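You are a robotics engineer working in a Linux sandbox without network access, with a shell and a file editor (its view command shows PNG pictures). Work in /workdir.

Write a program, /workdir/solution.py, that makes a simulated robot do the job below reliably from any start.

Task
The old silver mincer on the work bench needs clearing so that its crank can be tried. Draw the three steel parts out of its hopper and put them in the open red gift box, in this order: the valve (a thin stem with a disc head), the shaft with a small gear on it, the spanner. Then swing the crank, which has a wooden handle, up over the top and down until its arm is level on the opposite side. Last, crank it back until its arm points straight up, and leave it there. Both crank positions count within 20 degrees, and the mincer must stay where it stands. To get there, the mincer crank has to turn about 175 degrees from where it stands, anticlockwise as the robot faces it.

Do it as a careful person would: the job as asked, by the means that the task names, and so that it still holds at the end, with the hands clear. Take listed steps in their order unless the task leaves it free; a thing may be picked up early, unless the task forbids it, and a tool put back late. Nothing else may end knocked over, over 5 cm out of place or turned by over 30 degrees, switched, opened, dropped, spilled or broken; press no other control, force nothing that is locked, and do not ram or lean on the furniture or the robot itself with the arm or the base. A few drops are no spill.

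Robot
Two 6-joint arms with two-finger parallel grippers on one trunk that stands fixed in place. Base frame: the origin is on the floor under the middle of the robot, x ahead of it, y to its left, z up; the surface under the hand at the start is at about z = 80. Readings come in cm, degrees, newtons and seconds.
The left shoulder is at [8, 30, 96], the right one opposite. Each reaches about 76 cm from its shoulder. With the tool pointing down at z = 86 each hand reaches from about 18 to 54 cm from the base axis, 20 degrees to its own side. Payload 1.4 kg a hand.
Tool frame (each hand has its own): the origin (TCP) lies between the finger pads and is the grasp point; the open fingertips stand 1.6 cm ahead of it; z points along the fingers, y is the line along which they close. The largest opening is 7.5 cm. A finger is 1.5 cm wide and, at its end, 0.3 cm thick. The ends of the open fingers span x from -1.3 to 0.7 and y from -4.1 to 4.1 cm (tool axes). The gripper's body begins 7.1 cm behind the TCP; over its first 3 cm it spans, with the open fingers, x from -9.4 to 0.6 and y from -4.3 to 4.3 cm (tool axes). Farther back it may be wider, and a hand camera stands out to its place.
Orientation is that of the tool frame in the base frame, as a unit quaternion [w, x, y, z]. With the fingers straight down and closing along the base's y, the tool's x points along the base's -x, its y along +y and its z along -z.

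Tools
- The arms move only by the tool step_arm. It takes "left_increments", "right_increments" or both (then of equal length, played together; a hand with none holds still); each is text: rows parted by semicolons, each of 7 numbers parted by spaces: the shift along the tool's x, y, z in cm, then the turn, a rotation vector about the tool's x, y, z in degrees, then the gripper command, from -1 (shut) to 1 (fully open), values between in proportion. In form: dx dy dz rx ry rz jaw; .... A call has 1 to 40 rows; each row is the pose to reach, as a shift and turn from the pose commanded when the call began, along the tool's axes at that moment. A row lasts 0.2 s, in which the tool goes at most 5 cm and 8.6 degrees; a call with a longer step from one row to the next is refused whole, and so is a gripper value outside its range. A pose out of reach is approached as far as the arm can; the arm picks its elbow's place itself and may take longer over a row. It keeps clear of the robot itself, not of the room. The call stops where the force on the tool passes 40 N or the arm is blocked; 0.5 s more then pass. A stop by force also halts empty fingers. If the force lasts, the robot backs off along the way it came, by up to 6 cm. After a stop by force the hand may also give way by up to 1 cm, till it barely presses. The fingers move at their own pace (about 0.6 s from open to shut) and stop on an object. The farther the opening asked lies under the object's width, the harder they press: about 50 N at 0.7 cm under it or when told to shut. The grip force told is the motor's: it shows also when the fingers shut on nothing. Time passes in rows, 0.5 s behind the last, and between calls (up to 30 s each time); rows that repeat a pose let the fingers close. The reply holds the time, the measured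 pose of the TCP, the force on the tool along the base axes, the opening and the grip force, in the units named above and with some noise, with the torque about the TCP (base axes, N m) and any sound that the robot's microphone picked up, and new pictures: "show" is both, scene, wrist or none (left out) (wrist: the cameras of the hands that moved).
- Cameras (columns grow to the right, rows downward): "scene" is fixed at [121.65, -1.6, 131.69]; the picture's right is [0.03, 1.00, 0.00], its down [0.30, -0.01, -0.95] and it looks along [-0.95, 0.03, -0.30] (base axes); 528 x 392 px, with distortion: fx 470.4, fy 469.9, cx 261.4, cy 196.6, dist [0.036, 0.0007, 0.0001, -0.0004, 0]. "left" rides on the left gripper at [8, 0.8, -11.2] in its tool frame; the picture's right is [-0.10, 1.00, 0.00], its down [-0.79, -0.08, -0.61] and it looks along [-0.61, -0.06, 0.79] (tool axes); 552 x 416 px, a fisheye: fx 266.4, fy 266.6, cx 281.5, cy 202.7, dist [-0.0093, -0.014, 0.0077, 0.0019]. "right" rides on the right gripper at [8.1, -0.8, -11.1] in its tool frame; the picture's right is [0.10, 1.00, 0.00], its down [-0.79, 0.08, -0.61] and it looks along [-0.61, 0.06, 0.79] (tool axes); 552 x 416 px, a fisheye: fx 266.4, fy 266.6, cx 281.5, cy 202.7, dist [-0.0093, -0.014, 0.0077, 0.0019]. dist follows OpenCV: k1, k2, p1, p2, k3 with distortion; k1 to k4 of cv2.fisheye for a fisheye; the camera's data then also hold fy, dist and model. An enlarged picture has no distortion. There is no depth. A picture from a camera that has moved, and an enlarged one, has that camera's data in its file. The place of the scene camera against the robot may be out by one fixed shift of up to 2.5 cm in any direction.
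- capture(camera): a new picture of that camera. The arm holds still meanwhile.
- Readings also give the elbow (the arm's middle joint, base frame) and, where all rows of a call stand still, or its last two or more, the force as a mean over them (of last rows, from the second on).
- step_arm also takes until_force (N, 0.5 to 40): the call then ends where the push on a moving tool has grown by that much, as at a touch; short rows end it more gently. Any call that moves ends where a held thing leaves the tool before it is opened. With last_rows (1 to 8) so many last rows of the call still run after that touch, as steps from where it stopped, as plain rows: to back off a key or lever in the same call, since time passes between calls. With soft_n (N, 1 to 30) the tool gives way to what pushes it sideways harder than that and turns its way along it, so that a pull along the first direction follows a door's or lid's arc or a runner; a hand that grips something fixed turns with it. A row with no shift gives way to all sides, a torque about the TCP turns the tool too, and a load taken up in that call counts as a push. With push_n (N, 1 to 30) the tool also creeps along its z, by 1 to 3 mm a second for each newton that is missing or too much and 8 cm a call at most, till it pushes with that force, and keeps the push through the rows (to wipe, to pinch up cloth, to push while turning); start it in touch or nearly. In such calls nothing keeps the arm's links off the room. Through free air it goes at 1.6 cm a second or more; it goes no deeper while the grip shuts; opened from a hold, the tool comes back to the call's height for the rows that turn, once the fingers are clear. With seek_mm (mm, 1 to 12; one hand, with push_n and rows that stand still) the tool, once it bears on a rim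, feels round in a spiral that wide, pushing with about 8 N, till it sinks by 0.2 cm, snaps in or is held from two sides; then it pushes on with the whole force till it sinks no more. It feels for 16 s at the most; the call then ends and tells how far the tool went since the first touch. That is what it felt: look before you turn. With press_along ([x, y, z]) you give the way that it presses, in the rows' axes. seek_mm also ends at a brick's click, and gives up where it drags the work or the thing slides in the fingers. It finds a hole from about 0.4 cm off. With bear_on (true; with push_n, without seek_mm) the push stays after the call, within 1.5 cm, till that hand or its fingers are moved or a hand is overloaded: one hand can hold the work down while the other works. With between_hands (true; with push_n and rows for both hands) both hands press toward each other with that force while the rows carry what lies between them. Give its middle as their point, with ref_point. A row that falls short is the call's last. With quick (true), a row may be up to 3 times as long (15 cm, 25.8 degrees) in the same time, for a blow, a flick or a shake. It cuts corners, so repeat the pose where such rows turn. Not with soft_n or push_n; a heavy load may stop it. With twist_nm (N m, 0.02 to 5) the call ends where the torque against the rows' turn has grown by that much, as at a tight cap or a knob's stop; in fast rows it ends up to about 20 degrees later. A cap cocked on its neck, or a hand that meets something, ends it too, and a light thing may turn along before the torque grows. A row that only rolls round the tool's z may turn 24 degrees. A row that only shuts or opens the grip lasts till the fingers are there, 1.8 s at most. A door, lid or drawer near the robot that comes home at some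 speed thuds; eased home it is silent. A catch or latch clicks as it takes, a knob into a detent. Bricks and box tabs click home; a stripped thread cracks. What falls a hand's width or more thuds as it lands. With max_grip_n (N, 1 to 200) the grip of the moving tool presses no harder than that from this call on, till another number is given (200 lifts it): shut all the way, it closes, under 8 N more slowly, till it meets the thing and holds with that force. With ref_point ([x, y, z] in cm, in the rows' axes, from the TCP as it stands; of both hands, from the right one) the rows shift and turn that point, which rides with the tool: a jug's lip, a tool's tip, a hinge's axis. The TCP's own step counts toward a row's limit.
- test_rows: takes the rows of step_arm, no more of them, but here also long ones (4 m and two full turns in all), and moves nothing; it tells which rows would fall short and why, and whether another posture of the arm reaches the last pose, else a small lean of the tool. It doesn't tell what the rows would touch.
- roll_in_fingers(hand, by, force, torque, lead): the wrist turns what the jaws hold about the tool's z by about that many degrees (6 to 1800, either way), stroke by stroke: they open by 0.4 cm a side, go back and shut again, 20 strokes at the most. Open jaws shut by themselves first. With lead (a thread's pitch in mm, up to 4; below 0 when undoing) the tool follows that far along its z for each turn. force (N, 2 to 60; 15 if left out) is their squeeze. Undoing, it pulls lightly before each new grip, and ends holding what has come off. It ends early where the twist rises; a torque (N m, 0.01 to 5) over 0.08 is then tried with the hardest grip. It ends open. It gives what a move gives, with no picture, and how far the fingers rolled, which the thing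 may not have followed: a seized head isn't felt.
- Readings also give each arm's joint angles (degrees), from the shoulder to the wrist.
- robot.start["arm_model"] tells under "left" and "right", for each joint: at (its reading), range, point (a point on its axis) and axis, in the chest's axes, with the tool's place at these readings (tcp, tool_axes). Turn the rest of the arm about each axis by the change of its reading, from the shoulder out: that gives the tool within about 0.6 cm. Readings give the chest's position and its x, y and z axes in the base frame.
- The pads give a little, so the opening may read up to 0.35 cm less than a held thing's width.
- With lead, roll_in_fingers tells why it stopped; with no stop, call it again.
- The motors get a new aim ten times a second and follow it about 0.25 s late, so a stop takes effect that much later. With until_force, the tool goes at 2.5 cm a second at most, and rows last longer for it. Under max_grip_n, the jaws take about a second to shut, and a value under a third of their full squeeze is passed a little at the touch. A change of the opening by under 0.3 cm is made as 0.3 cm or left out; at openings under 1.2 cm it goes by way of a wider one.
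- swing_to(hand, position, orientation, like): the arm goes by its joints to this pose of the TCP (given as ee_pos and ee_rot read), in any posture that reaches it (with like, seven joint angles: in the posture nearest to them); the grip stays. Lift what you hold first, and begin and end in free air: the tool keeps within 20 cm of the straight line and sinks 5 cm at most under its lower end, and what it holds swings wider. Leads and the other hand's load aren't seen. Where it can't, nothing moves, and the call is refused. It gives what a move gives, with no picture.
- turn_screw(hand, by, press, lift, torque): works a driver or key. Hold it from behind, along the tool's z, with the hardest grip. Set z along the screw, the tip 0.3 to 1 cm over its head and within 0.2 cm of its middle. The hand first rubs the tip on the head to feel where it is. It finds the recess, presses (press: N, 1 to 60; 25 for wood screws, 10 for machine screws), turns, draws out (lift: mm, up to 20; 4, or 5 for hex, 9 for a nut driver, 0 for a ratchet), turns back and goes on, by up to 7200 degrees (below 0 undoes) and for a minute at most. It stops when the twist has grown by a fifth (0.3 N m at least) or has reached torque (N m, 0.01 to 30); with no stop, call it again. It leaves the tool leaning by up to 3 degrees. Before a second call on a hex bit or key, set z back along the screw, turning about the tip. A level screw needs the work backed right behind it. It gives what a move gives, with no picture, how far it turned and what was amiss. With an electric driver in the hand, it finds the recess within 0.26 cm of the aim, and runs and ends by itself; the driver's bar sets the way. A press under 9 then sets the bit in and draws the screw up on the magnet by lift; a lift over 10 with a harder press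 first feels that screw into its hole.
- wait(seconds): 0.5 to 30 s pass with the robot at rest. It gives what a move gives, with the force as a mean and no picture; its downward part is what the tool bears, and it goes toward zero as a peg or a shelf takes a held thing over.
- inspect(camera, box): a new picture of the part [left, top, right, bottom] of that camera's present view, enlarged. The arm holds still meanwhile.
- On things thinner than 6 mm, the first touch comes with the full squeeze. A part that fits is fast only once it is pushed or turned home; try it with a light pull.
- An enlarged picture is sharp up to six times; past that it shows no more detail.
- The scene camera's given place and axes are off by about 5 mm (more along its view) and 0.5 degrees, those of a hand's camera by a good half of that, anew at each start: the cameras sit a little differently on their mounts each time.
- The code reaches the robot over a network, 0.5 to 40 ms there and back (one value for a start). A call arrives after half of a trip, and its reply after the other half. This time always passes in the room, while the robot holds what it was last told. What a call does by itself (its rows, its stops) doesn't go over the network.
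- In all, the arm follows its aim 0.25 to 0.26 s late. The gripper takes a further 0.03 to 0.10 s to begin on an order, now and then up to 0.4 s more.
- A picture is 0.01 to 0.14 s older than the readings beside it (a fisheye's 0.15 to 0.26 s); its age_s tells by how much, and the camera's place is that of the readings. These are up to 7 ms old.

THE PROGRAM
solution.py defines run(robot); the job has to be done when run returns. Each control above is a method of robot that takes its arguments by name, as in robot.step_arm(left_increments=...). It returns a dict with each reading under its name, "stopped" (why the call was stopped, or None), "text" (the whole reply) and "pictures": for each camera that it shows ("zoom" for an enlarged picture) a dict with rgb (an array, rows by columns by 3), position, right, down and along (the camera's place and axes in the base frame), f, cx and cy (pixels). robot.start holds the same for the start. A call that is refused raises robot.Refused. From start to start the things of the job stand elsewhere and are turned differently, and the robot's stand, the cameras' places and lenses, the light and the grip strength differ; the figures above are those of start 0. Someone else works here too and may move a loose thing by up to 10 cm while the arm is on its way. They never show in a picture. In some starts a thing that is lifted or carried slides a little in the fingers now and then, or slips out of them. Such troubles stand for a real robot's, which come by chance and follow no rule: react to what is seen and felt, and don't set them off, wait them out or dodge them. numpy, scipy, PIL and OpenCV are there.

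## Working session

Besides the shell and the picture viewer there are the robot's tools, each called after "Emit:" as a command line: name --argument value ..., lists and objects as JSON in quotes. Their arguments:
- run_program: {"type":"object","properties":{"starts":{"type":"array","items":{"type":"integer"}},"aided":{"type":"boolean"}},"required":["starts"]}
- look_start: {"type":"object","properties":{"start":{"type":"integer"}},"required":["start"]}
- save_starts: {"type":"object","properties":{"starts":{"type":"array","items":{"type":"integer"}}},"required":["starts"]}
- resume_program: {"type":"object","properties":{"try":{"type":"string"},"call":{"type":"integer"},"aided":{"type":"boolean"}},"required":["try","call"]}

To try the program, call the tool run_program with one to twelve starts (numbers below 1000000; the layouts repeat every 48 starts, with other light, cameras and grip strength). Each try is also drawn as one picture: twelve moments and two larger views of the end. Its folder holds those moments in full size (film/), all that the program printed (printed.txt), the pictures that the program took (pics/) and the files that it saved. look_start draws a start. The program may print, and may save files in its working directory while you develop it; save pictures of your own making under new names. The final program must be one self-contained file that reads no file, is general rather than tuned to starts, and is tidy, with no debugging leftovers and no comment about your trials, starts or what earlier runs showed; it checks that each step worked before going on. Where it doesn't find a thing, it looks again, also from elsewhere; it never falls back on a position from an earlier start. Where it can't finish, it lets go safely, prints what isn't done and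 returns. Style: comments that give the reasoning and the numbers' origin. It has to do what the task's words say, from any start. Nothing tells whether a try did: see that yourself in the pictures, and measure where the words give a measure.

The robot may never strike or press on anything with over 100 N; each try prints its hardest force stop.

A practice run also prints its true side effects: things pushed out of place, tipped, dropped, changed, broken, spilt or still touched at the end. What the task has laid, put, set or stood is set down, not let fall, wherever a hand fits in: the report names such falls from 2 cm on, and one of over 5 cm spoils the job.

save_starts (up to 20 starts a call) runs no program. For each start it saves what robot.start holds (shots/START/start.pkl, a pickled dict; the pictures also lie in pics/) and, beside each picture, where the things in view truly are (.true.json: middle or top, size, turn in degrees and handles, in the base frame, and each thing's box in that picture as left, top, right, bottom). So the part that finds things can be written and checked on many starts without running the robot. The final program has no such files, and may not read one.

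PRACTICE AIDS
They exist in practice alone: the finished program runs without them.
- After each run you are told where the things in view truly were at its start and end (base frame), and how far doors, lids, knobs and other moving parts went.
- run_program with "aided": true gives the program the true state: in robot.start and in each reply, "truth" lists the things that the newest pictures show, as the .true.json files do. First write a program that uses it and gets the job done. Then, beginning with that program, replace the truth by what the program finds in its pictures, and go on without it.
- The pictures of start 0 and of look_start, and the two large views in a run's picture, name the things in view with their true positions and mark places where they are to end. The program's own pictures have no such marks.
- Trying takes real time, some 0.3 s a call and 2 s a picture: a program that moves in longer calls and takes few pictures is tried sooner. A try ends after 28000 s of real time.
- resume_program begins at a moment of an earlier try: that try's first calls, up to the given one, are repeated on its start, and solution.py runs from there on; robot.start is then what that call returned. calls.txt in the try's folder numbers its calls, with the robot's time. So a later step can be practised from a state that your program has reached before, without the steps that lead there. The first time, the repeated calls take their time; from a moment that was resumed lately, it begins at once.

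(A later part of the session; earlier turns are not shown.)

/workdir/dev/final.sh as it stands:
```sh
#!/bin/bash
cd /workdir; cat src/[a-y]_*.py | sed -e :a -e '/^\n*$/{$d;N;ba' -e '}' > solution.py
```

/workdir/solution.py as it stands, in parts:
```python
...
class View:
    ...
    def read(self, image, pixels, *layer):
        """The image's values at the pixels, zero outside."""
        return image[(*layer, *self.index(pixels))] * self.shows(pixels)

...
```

```bash
cd /workdir; grep -n -E "^(>|NOTE|TROUBLE|FAULT|DIST|STOP|HEARD)" runs/044_start41/log.txt | awk '/FAULT drop valve/{p=1} p' | cut -c1-170 | head -130
```

```text
91:FAULT drop valve right row 26 at [ 44.95 -14.88 106.01]
92:STOP the part has slipped out of the right hand [ 45.12 -15.01 106.06]
93:TROUBLE in lay Trouble('the part has slipped out of the right hand')
94:> survey
104:> find_crank left
106:NOTE find_crank -7.3
113:NOTE survey (array([55.54,  4.92, 90.83,  0.63]), np.float64(-7.266234157535481), array([ 49.55, -37.42,  79.94,  19.64]))
114:> find_part valve
115:> search_bench right [ 48.54 -12.    80.  ] valve
118:DIST 47 0.00 [51.14 -2.08 81.01]
120:DIST 48 0.00 [51.15 -0.73 81.02]
124:> search_bench left [ 48.54 -12.    80.  ] valve
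127:DIST 51 0.00 [44.02 -4.68 80.99]
129:DIST 52 0.00 [44.08 -4.75 80.99]
133:> search_bench right [ 48.54 -30.    80.  ] valve
136:DIST 55 0.01 [ 57.14 -25.77  81.  ]
138:DIST 56 0.00 [ 56.64 -25.35  81.  ]
142:> search_bench left [48.54  6.   80.  ] valve
145:DIST 59 0.00 [51.87 -4.76 80.98]
147:DIST 60 0.00 [51.88 -3.1  80.96]
151:> search_bench right [ 66.54 -12.    80.  ] valve
154:DIST 63 0.02 [ 76.81 -15.81  81.01]
156:DIST 64 0.00 [ 76.84 -14.84  80.99]
160:> search_hopper valve
163:DIST 67 0.03 [61.21  3.2  99.91]
165:DIST 68 0.07 [ 61.42   2.3  100.44]
171:DIST 71 0.08 [56.69  4.78 95.92]
173:DIST 72 0.02 [57.91  5.99 93.82]
177:> search_bench left [ 48.54 -30.    80.  ] valve
180:DIST 75 0.00 [ 58.1  -21.6   81.03]
182:DIST 76 0.00 [ 58.08 -21.46  80.99]
186:> search_bench right [ 66.54 -30.    80.  ] valve
189:DIST 79 0.02 [ 76.95 -16.5   80.98]
191:DIST 80 0.01 [ 76.21 -16.34  80.99]
195:> search_box_for valve
197:> search_floor valve
198:DIST 83 0.00 [ 45.1  -33.76  81.93]
200:DIST 84 0.00 [ 46.23 -33.71  81.94]
202:NOTE search_floor (False, array([0., 0., 0.]))
206:> search_bench left [66.54  6.   80.  ] valve
209:DIST 87 0.02 [67.65  6.15 81.  ]
211:DIST 88 0.03 [67.35  6.17 80.99]
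215:> search_bench right [48.54  6.   80.  ] valve
218:DIST 91 0.00 [50.74 -3.75 80.99]
220:DIST 92 0.00 [50.75 -3.11 81.  ]
224:> search_bench left [ 66.54 -12.    80.  ] valve
227:DIST 95 0.00 [ 70.8  -11.56  80.98]
229:DIST 96 0.02 [ 71.54 -12.43  81.01]
233:> search_bench right [ 48.54 -48.    80.  ] valve
236:DIST 99 0.00 [ 43.07 -50.03  81.01]
238:DIST 100 0.00 [ 43.08 -49.21  80.99]
242:> search_bench left [ 66.54 -30.    80.  ] valve
243:> search_bench left [48.54 24.   80.  ] valve
246:DIST 103 0.00 [50.58 31.59 80.98]
248:DIST 104 0.00 [51.06 31.17 81.  ]
252:> search_bench right [ 66.54 -48.    80.  ] valve
255:DIST 107 0.00 [ 66.32 -58.36  81.02]
257:DIST 108 0.00 [ 64.55 -59.06  80.99]
261:> search_bench right [66.54  6.   80.  ] valve
264:DIST 111 0.01 [72.92  4.76 81.  ]
266:DIST 112 0.00 [73.93  5.16 81.01]
270:> search_bench left [ 48.54 -48.    80.  ] valve
271:> search_bench left [66.54 24.   80.  ] valve
274:DIST 115 0.01 [66.91 32.02 81.02]
276:DIST 116 0.00 [66.59 32.43 81.  ]
280:> search_bench right [48.54 24.   80.  ] valve
283:DIST 119 0.00 [50.9  15.15 80.98]
285:DIST 120 0.00 [50.9  14.89 80.99]
289:> search_bench left [ 66.54 -48.    80.  ] valve
290:> search_bench right [66.54 24.   80.  ] valve
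293:DIST 123 0.02 [66.74 26.05 81.01]
295:DIST 124 0.00 [65.49 24.82 80.97]
299:> search_bench left [48.54 42.   80.  ] valve
302:DIST 127 0.01 [50.82 50.39 80.94]
304:DIST 128 0.00 [53.74 50.88 81.  ]
308:> search_bench left [66.54 42.   80.  ] valve
311:DIST 131 0.02 [67.31 32.46 81.03]
313:DIST 132 0.00 [66.68 32.27 81.  ]
317:> search_bench right [48.54 42.   80.  ] valve
320:DIST 135 0.01 [42.72 51.08 81.04]
322:DIST 136 0.00 [42.74 49.98 81.02]
326:> search_bench right [66.54 42.   80.  ] valve
327:TROUBLE in find_part Trouble("the valve isn't found")
328:> survey
336:> find_crank left
338:NOTE find_crank -6.9
345:NOTE survey (array([55.49,  4.82, 90.86,  0.53]), np.float64(-6.885898841336919), array([ 49.45, -37.46,  79.93,  19.54]))
346:> find_part valve
347:> search_bench right [ 48.49 -12.    80.  ] valve
350:DIST 147 0.01 [ 50.86 -23.92  80.99]
352:DIST 148 0.00 [ 50.88 -22.42  81.  ]
356:> search_bench left [ 48.49 -12.    80.  ] valve
359:DIST 151 0.00 [51.98 -4.98 80.94]
361:DIST 152 0.00 [51.99 -6.37 80.95]
365:> search_bench right [ 48.49 -30.    80.  ] valve
368:DIST 155 0.01 [ 53.68 -25.89  80.98]
370:DIST 156 0.04 [ 53.66 -28.85  81.  ]
374:> search_bench left [48.49  6.   80.  ] valve
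377:DIST 159 0.00 [51.94  5.55 80.99]
379:DIST 160 0.00 [51.03  4.13 81.  ]
383:> search_bench right [ 66.49 -12.    80.  ] valve
386:DIST 163 0.02 [ 67.09 -24.11  81.  ]
388:DIST 164 0.00 [ 67.28 -23.84  81.  ]
392:> search_hopper valve
395:DIST 167 0.03 [60.72  3.41 99.95]
397:DIST 168 0.03 [60.94  2.6  99.95]
403:DIST 171 0.02 [60.28  7.09 99.67]
405:DIST 172 0.08 [61.09  8.35 99.46]
409:> search_bench left [ 48.49 -30.    80.  ] valve
412:DIST 175 0.43 [ 59.42 -31.45  81.09]
414:DIST 176 0.00 [ 59.17 -32.84  80.96]
418:NOTE find_part ('valve at [ 59.42 -31.45  81.09] axis [-0.36  0.92  0.15]', 'bench')
419:> pick_up valve
438:TROUBLE in pick_up Trouble('the right hand has missed the valve')
439:> survey
449:> find_crank left
451:NOTE find_crank -6.6
458:NOTE survey (array([55.53,  4.95, 90.9 ,  0.77]), np.float64(-6.563219464615882), array([ 47.56, -39.08,  79.96,  25.48]))
459:> find_part valve
460:> search_bench right [ 66.53 -30.    80.  ] valve
463:DIST 191 0.03 [ 77.4  -16.47  81.04]
465:DIST 192 0.00 [ 76.67 -16.41  81.04]
469:> search_bench right [ 48.53 -30.    80.  ] valve
472:DIST 195 0.00 [ 60.06 -24.72  81.  ]
474:DIST 196 0.00 [ 57.75 -25.1   80.97]
478:> search_bench right [ 66.53 -48.    80.  ] valve
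481:DIST 199 0.01 [ 70.13 -58.98  80.97]
483:DIST 200 0.00 [ 70.12 -59.79  80.98]
487:> search_bench left [ 66.53 -30.    80.  ] valve
488:> search_bench right [ 48.53 -48.    80.  ] valve
```

```bash
cd /workdir; sed -n 897,969p runs/044_start39/log.txt | cut -c1-190; echo; sed -n 418,440p runs/044_start41/log.txt | cut -c1-190; grep -n -E "^(>|NOTE|TROUBLE|FAULT|STOP|HEARD)" runs/044_start41/log.txt | awk -F: '$1>488' | grep -v search_bench | cut -c1-170 | head -40; ls runs/044_start39/f34* runs/044_start39/f35* runs/044_start39/f36* runs/044_start41/f17* runs/044_start41/f18*
```

```text
NOTE find_part ('spanner at [74.01 19.89 80.3 ] axis [ 0.69 -0.73 -0.01]', 'bench')
> pick_up spanner
     785.2 l n1 p [ 53.15  29.88 107.7 ] w 2.86/2.9 g 0 F [ 0.  -0.3 -0.8] lead [ 0.31  0.12 -0.98  0.92  0.32  1.07]  
     787.6 l n9 p [64.7  28.26 89.75] w 2.86/2.9 g 0 F [1.2 0.9 0.9] lead [ 0.3   1.07 -0.48  0.58  0.75  1.08]  
     788.8 l n3 p [66.51 26.99 87.01] w 2.86/2.9 g 0 F [-10.9  -0.5  -0.9] lead [0.36 0.83 0.12 0.48 0.75 0.73]  
     789.5 l n1 p [66.38 26.93 86.97] w 2.86/2.9 g 0 F [8.2 0.8 0.3] lead [ 0.38 -0.66  1.24  0.57  0.83  0.67]  
     790.2 l n1 p [66.14 26.93 86.55] w 2.86/2.9 g 0 F [ 5.5 -0.2 -0.5] lead [ 0.36 -0.81  1.32  0.73  0.82  0.73]  
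  move left pick_up [66.08 27.02 86.62] err [ 0.06 -0.08 -0.07] 0.1 slack 3.8
  fit 344 see_loose q 0.54 n 186 score 73 d [ 0.48 -0.26  0.5 ] [ 0.42 -0.24 -0.22] chi 0.7 (0.8s)
     792.1 l n3 p [68.44 24.73 83.88] w 2.86/2.9 g 0 F [-3.5 -0.3 -0.4] lead [0.32 0.58 0.97 0.28 1.23 0.97]  
     792.9 l n1 p [68.55 25.15 83.73] w 2.86/2.9 g 0 F [-8.4 -0.1 -1. ] lead [ 0.51 -0.9   1.5  -0.07  1.04  1.25]  
  move left pick_up [68.57 25.1  83.84] err [-0.02  0.05 -0.12] 0.3 slack 2.0
  fit 346 see_loose q 0.52 n 199 score 73 d [0.26 0.3  0.24] [-0.08 -0.05  0.17] chi 0.9 (0.8s)
     794.9 l n3 p [69.53 24.5  82.56] w 2.86/2.9 g 0 F [-12.7   1.6   1.3] lead [0.28 1.06 0.06 0.62 0.66 0.87]  
  move left pick_up [69.67 24.39 82.56] err [-0.15  0.11  0.01] 0.5 slack 1.1
     796.4 l n4 p [71.01 23.58 82.01] w 2.86/2.9 g 0 F [-2.8  0.   2.1] lead [ 0.37 -2.48  8.25 -3.39  0.67  1.02]  
  move left pick_up [70.6  23.66 81.33] err [ 0.41 -0.08  0.68] 0.5 slack 0.3
     797.3 l n1 p [71.49 23.37 82.22] w 0.00/0.0 g 44 F [4.2 0.7 0.9] lead [ 0.47 -2.97  5.19 -2.08  1.    0.94]  
TROUBLE in pick_up Trouble('the left hand has missed the spanner')
> survey
     798.2 l n1 p [71.72 23.4  82.15] w 1.98/2.0 g 0 F [2.4 0.2 0.4] lead [ 0.44 -0.23 -1.02  2.23  1.    1.12]  
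     802.1 l n17 p [ 53.61  30.48 107.32] w 2.00/2.0 g 0 F [-4.8  0.6 -4.3] lead [-0.17 -4.11  3.37 -2.34  0.89  0.25]  
     803.7 l n1 p [ 53.61  30.53 107.32] w 7.50/7.5 g 0 F [ 0.3 -0.4 -1. ] lead [-0.29 -2.65  1.48 -1.53  1.07  0.2 ]  
     804.4 r n1 p [ 53.58 -41.78 108.  ] w 7.47/7.5 g 0 F [-1.8  1.2 -0.9] lead [-0.35  0.56  0.03  0.16 -0.83 -0.12]  
     805.1 r n1 p [ 53.58 -41.78 108.  ] w 7.47/7.5 g 0 F [-1.6  1.4 -0.9] lead [-0.35  0.56  0.03  0.16 -0.83 -0.12]  
     807.0 l n7 p [ 49.88  12.48 105.02] w 7.50/7.5 g 0 F [ 1.9 -0.4  2.3] lead [-0.22 -1.78  2.22 -2.71  1.61  0.88]  
  move left check_mincer [ 50.    12.21 104.85] err [-0.12  0.27  0.17] 0.8 slack 7.5
  fit 348 see_mincer q 0.35 n 439 score 87 d [-0.28 -0.06 -0.4 ] [ 0.5   1.15 -0.39] chi 2.8 (1.1s)
> find_crank left
  fit 350 see_crank q 0.51 n 62 score 21 d [ 0.01 -0.46  1.71] [-8.3  -0.17  0.03] chi 2.8 (0.1s)
NOTE find_crank -6.7
     810.6 l n7 p [ 53.25  30.49 107.42] w 7.50/7.5 g 0 F [-3.5 -1.5 -2.4] lead [-0.21 -1.03  0.35 -0.55  0.66  0.69]  
  move left survey [ 53.18  30.   108.  ] err [ 0.07  0.49 -0.58] 0.6 slack 4.9
     812.4 r n6 p [ 39.9  -30.11 107.82] w 7.47/7.5 g 0 F [ 5.3 -0.7  3.8] lead [ 0.39  0.13  0.07  1.37 -1.08  0.6 ]  
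  move right find_box [ 40. -30. 108.] err [-0.1  -0.11 -0.18] 0.3 slack 3.4
  fit 352 see_box q 0.66 n 148 score 75 d [ 0.41 -0.59 -0.46] [0.13 0.31 7.36] chi 2.1 (0.4s)
  fit 354 see_mincer q 0.41 n 133 score 34 d [-0.12  0.37  0.1 ] [ 0.04 -0.07  0.85] chi 0.6 (0.4s)
NOTE survey (array([66.24,  0.62, 90.88,  1.33]), np.float64(-6.739663744291242), array([ 64.01, -37.41,  79.93,  46.96]))
> find_part spanner
> search_bench left [77.24 24.   80.  ] spanner
     814.7 l n3 p [ 53.17  26.09 107.48] w 7.50/7.5 g 0 F [-7.8  1.9 -4.7] lead [-0.5  -1.83  1.71 -2.11  1.83  0.03]  
  move left search_bench [ 53.33  26.01 108.  ] err [-0.16  0.07 -0.52] 1.5 slack 0.5
DIST 357 0.27 [74.4  20.01 80.29]
  fit 357 search_part q 0.58 n 194 score 73 d [ 3.59 -0.83  0.1 ] [ 0.29 -0.19  0.55] chi 22.3 (0.8s)
DIST 358 0.00 [72.31 22.42 80.23]
  fit 358 search_part q 0.35 n 212 score 37 d [1.5  1.58 0.04] [0.71 0.2  0.68] chi 7.8 (0.2s)
     821.5 l n3 p [ 53.09  30.07 107.6 ] w 7.50/7.5 g 0 F [9.  0.4 5. ] lead [-0.1  -1.98  0.79 -1.28  0.69  1.18]  
  move left search_bench [ 53.18  30.   108.  ] err [-0.09  0.07 -0.4 ] 0.6 slack 4.9
NOTE find_part ('spanner at [74.4  20.01 80.29] axis [ 0.67 -0.75 -0.01]', 'bench')
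> pick_up spanner
     822.6 l n1 p [ 53.09  30.06 107.79] w 2.90/2.9 g 0 F [4.5 0.4 1.5] lead [-0.02 -1.73  0.73 -1.11  0.57  0.87]  
     825.1 l n10 p [65.49 27.77 88.47] w 2.90/2.9 g 0 F [-12.6   0.7  -0.8] lead [ 0.36  0.15 -1.11  0.04  0.84  1.13]  
     826.0 l n2 p [66.51 27.43 86.78] w 2.90/2.9 g 0 F [-9.2 -0.2 -0.6] lead [ 0.27  0.71 -1.98  1.02  0.89  0.88]  
  move left pick_up [66.65 27.37 86.62] err [-0.14  0.06  0.16] 0.5 slack 3.0
  fit 360 see_loose q 0.53 n 186 score 71 d [ 0.35 -0.34  0.35] [ 0.34  0.12 -0.18] chi 0.5 (0.8s)
     828.1 l n3 p [69.48 24.8  84.69] w 2.90/2.9 g 0 F [5.5 1.3 0.6] lead [ 0.34 -0.03  0.61 -0.33  1.03  0.64]  
     829.0 l n1 p [69.33 25.2  84.22] w 2.90/2.9 g 0 F [11.8 -0.1 -0.4] lead [ 0.57 -1.31  0.78 -0.38  0.94  1.08]  
     829.7 l n1 p [68.62 25.32 83.17] w 2.90/2.9 g 0 F [ 4.2 -0.1  0.1] lead [ 0.67  0.38 -0.93  0.56  0.72  1.14]  
     830.6 l n1 p [68.97 25.46 83.57] w 2.90/2.9 g 0 F [-11.4  -0.5  -0.2] lead [ 0.61 -0.21 -0.19 -0.24  0.46  1.16]  
     831.4 l n1 p [69.18 25.52 83.95] w 2.90/2.9 g 0 F [ 1.2 -0.8 -1.8] lead [ 0.54 -0.93 -1.01  0.45  0.29  1.09]  
  move left pick_up [69.05 25.34 83.85] err [0.13 0.18 0.1 ] 0.7 slack 1.2
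  fit 362 see_loose q 0.55 n 194 score 77 d [0.29 0.36 0.46] [-0.09 -0.14  0.16] chi 1.2 (0.8s)
     833.3 l n3 p [70.29 24.62 83.51] w 2.90/2.9 g 0 F [4.7 0.  2.1] lead [ 0.27  2.14 -3.24  1.96  1.1   1.05]  
     834.0 l n1 p [69.9  24.53 81.92] w 2.90/2.9 g 0 F [-10.8   0.2   1. ] lead [ 0.4   2.5  -4.58  3.19  0.93  1.58]  
     835.0 l n1 p [69.55 24.58 81.3 ] w 2.90/2.9 g 0 F [-7.5  1.1  1.4] lead [0.62 0.2  0.67 0.62 0.6  1.47]  
     835.7 l n1 p [70.22 24.63 82.1 ] w 2.90/2.9 g 0 F [-3.4 -0.6 -0.1] lead [ 0.54 -2.8   3.34 -1.19  0.73  1.04]  
     836.4 l n1 p [71.04 24.74 84.63] w 2.90/2.9 g 0 F [-1.9  0.3 -1. ] lead [ 0.43 -4.43  7.16 -3.75  0.77  1.05]  
     837.2 l n1 p [71.25 24.55 86.14] w 2.90/2.9 g 0 F [ 6.4 -0.7 -2.7] lead [ 0.35 -5.06  8.   -3.73  0.69  1.08]  
  move left pick_up [70.1  24.64 82.57] err [ 1.15 -0.09  3.57] 3.8 slack 0.3
     839.5 l n9 p [70.36 24.09 81.99] w 2.90/2.9 g 0 F [-0.5  1.7  5.1] lead [0.2  2.27 0.24 0.9  1.33 0.99]  
  move left pick_up [71.   23.88 81.35] err [-0.64  0.21  0.64] 0.4 slack -0.4
     840.4 l n1 p [69.73 23.45 81.79] w 0.00/0.0 g 44 F [-3.2  0.8  5.4] lead [ 0.47  3.42 -2.21  0.93  2.5   1.65]  
TROUBLE in pick_up Trouble('the left hand has missed the spanner')

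NOTE find_part ('valve at [ 59.42 -31.45  81.09] axis [-0.36  0.92  0.15]', 'bench')
> pick_up valve
     364.5 r n1 p [ 41.79 -42.28 108.13] w 2.59/2.5 g 0 F [-0.9  1.1 -1.7] lead [ 0.57  0.09 -0.37  0.65 -0.48  0.06]  
     367.2 r n11 p [ 56.55 -29.14  90.47] w 2.59/2.5 g 0 F [-2.1 -1.4  0.6] lead [ 0.39  1.8  -2.68  2.2  -0.64  0.7 ]  
     368.5 r n3 p [ 58.13 -28.4   87.74] w 2.59/2.5 g 0 F [-14.4  -2.4  -1.4] lead [ 0.32  0.95 -1.03  0.76 -0.02  0.51]  
  move right pick_up [ 58.24 -28.4   87.8 ] err [-0.11 -0.   -0.07] 0.4 slack 0.8
  fit 178 see_loose q 0.69 n 188 score 99 d [-1.52  0.08 -0.12] [-0.68  0.75 -1.97] chi 2.9 (0.8s)
     370.5 r n3 p [ 57.83 -29.58  84.1 ] w 2.59/2.5 g 0 F [12.2  1.9  0. ] lead [-0.2  -0.86  0.05  0.08 -0.55  0.28]  
  move right pick_up [ 57.81 -29.86  84.2 ] err [ 0.02  0.28 -0.1 ] 0.1 slack 2.1
  fit 180 see_loose q 0.63 n 174 score 81 d [-0.72 -0.43 -0.5 ] [-0.26  0.76 -0.74] chi 5.7 (0.8s)
     372.9 r n5 p [ 58.05 -30.6   83.26] w 2.59/2.5 g 0 F [8.  1.9 1.9] lead [-0.43  0.   -0.06  0.4  -0.5  -0.08]  
     373.6 r n1 p [ 57.95 -30.63  83.06] w 2.59/2.5 g 0 F [11.7  2.9  4.4] lead [-0.58  2.08 -0.74  1.82 -0.03 -0.06]  
     374.3 r n1 p [ 57.74 -30.7   82.94] w 2.59/2.5 g 0 F [-9.   0.6  2.7] lead [-0.55  2.54 -1.33  1.55 -0.4   0.15]  
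     375.0 r n1 p [ 57.72 -30.8   82.89] w 2.59/2.5 g 0 F [-2.9  0.6  4.4] lead [-0.51  2.53 -0.55 -0.43 -0.86  0.21]  
     375.7 r n1 p [ 57.74 -30.83  82.83] w 2.59/2.5 g 0 F [6.1 1.9 6.8] lead [-0.5   2.32  1.   -1.52 -0.91  0.03]  
     376.4 r n1 p [ 57.81 -30.81  82.95] w 2.59/2.5 g 0 F [1.6 1.6 5.3] lead [-0.54  1.37  0.64 -1.32 -0.9   0.11]  
  move right pick_up [ 57.77 -30.76  82.58] err [ 0.04 -0.05  0.37] 0.4 slack 2.7
     377.7 r n4 p [ 57.81 -30.93  82.7 ] w 2.59/2.5 g 0 F [-7.7  2.1  9.5] lead [-1.19  3.83  1.47 -2.82 -0.86  0.03]  
  move right pick_up [ 58.02 -31.47  81.06] err [-0.21  0.54  1.64] 0.6 slack 2.8
     378.7 r n1 p [ 57.99 -31.23  82.78] w 0.00/0.0 g 44 F [-3.4  2.4  8.7] lead [-1.03  3.99  1.26 -2.21 -0.33  0.07]  
TROUBLE in pick_up Trouble('the right hand has missed the valve')
> survey
     379.4 l n1 p [ 41.8   29.74 107.91] w 7.50/7.5 g 0 F [-2.3 -0.7 -1. ] lead [ 0.53  0.47 -0.98 -0.01 -0.87  0.46]  
506:NOTE find_part ('valve at [ 59.8  -31.3   81.12] axis [-0.35  0.92  0.14]', 'bench')
507:> pick_up valve
527:> lay valve
528:> show_part
533:> measure_in_right
539:NOTE measure_in_right [ 0.12 -0.01  0.   -1.52 -1.28  0.6 ]
540:> laying valve  0.65
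541:NOTE laying 0.95
549:> descend  13.963863750132276
558:NOTE descend 0.1
560:> seems_slid
562:NOTE seems_slid (np.float64(0.014), np.False_)
563:> descend  3.4638637501322753
580:NOTE descend 0.1
583:> search_floor valve
588:NOTE search_floor (False, array([ 0.39, -1.26,  2.96]))
595:> draw shaft
608:> ease_out left [-0.09 -0.23  0.97] (2, 2, 2, 3, 3, 4, 4, 5)
614:FAULT drop shaft left row 11 at [ 56.85   0.56 107.53]
615:STOP the part has slipped out of the left hand [ 56.58  -0.25 110.87]
616:TROUBLE in draw Trouble('the part has slipped out of the left hand')
617:> survey
627:> find_crank left
629:NOTE find_crank -21.4
636:NOTE survey (array([55.36,  5.05, 90.95,  0.78]), np.float64(-21.357721107128448), array([ 47.61, -39.06,  79.94,  25.17]))
637:> find_part shaft
638:> search_hopper shaft
745:> search_box_for shaft
747:> search_floor shaft
752:NOTE search_floor (False, array([0., 0., 0.]))
850:TROUBLE in find_part Trouble("the shaft isn't found")
851:> survey
859:> find_crank left
861:NOTE find_crank -21.6
868:NOTE survey (array([55.38,  5.12, 90.96,  0.94]), np.float64(-21.642912467671803), array([ 47.54, -39.05,  79.94,  25.23]))
869:> find_part shaft
870:> search_hopper shaft
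977:> search_box_for shaft
979:> search_floor shaft
984:NOTE search_floor (False, array([0., 0., 0.]))
runs/044_start39/f341.jpg
runs/044_start39/f342.jpg
runs/044_start39/f344.jpg
runs/044_start39/f346.jpg
runs/044_start39/f348.jpg
runs/044_start39/f350.jpg
runs/044_start39/f352.jpg
runs/044_start39/f354.jpg
runs/044_start39/f357.jpg
runs/044_start39/f358.jpg
runs/044_start39/f360.jpg
runs/044_start39/f362.jpg
runs/044_start39/f364.jpg
runs/044_start39/f366.jpg
runs/044_start39/f368.jpg
runs/044_start41/f171.jpg
runs/044_start41/f172.jpg
runs/044_start41/f175.jpg
runs/044_start41/f176.jpg
runs/044_start41/f178.jpg
runs/044_start41/f180.jpg
runs/044_start41/f182.jpg
runs/044_start41/f184.jpg
runs/044_start41/f186.jpg
runs/044_start41/f188.jpg
```

```bash
cd /workdir; bash dev/final.sh; wc -l solution.py; awk 'length>120{print FNR}' solution.py; python - <<'E'
import ast,re,collections
src=open('solution.py').read()
t=ast.parse(src)
defs=[]
for n in ast.walk(t):
    if isinstance(n,(ast.FunctionDef,ast.ClassDef)): defs.append(n.name)
for n in t.body:
    if isinstance(n,ast.Assign):
        for x in n.targets:
            for y in ast.walk(x):
                if isinstance(y,ast.Name): defs.append(y.id)
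uses=collections.Counter()
for n in ast.walk(t):
    if isinstance(n,ast.Name) and isinstance(n.ctx,ast.Load): uses[n.id]+=1
    if isinstance(n,ast.Attribute) and isinstance(n.ctx,ast.Load): uses[n.attr]+=1
print('unused', [d for d in defs if not uses[d]])
attrs={n.attr for n in ast.walk(t) if isinstance(n,ast.Attribute) and isinstance(n.ctx,ast.Store)}
print('unused attrs',[a for a in attrs if not uses[a]])
for f in ast.walk(t):
    if isinstance(f,ast.FunctionDef):
        st={n.id for n in ast.walk(f) if isinstance(n,ast.Name) and isinstance(n.ctx,ast.Store)}|{a.arg for a in f.args.args}
        ld={n.id for n in ast.walk(f) if isinstance(n,ast.Name) and isinstance(n.ctx,ast.Load)}
        u=st-ld-{'_','self'}
        if u: print(f.name,u)
print(re.findall(r'(?i).*(?:truth|debug|pickle|open\(|trial|start \d|earlier run).*',src))
E
python -c "import solution"; cp solution.py dev/solution_045.py; cp -r src src_045
```

```text
1820 solution.py
unused ['run', '__getitem__']
unused attrs []
[]
```

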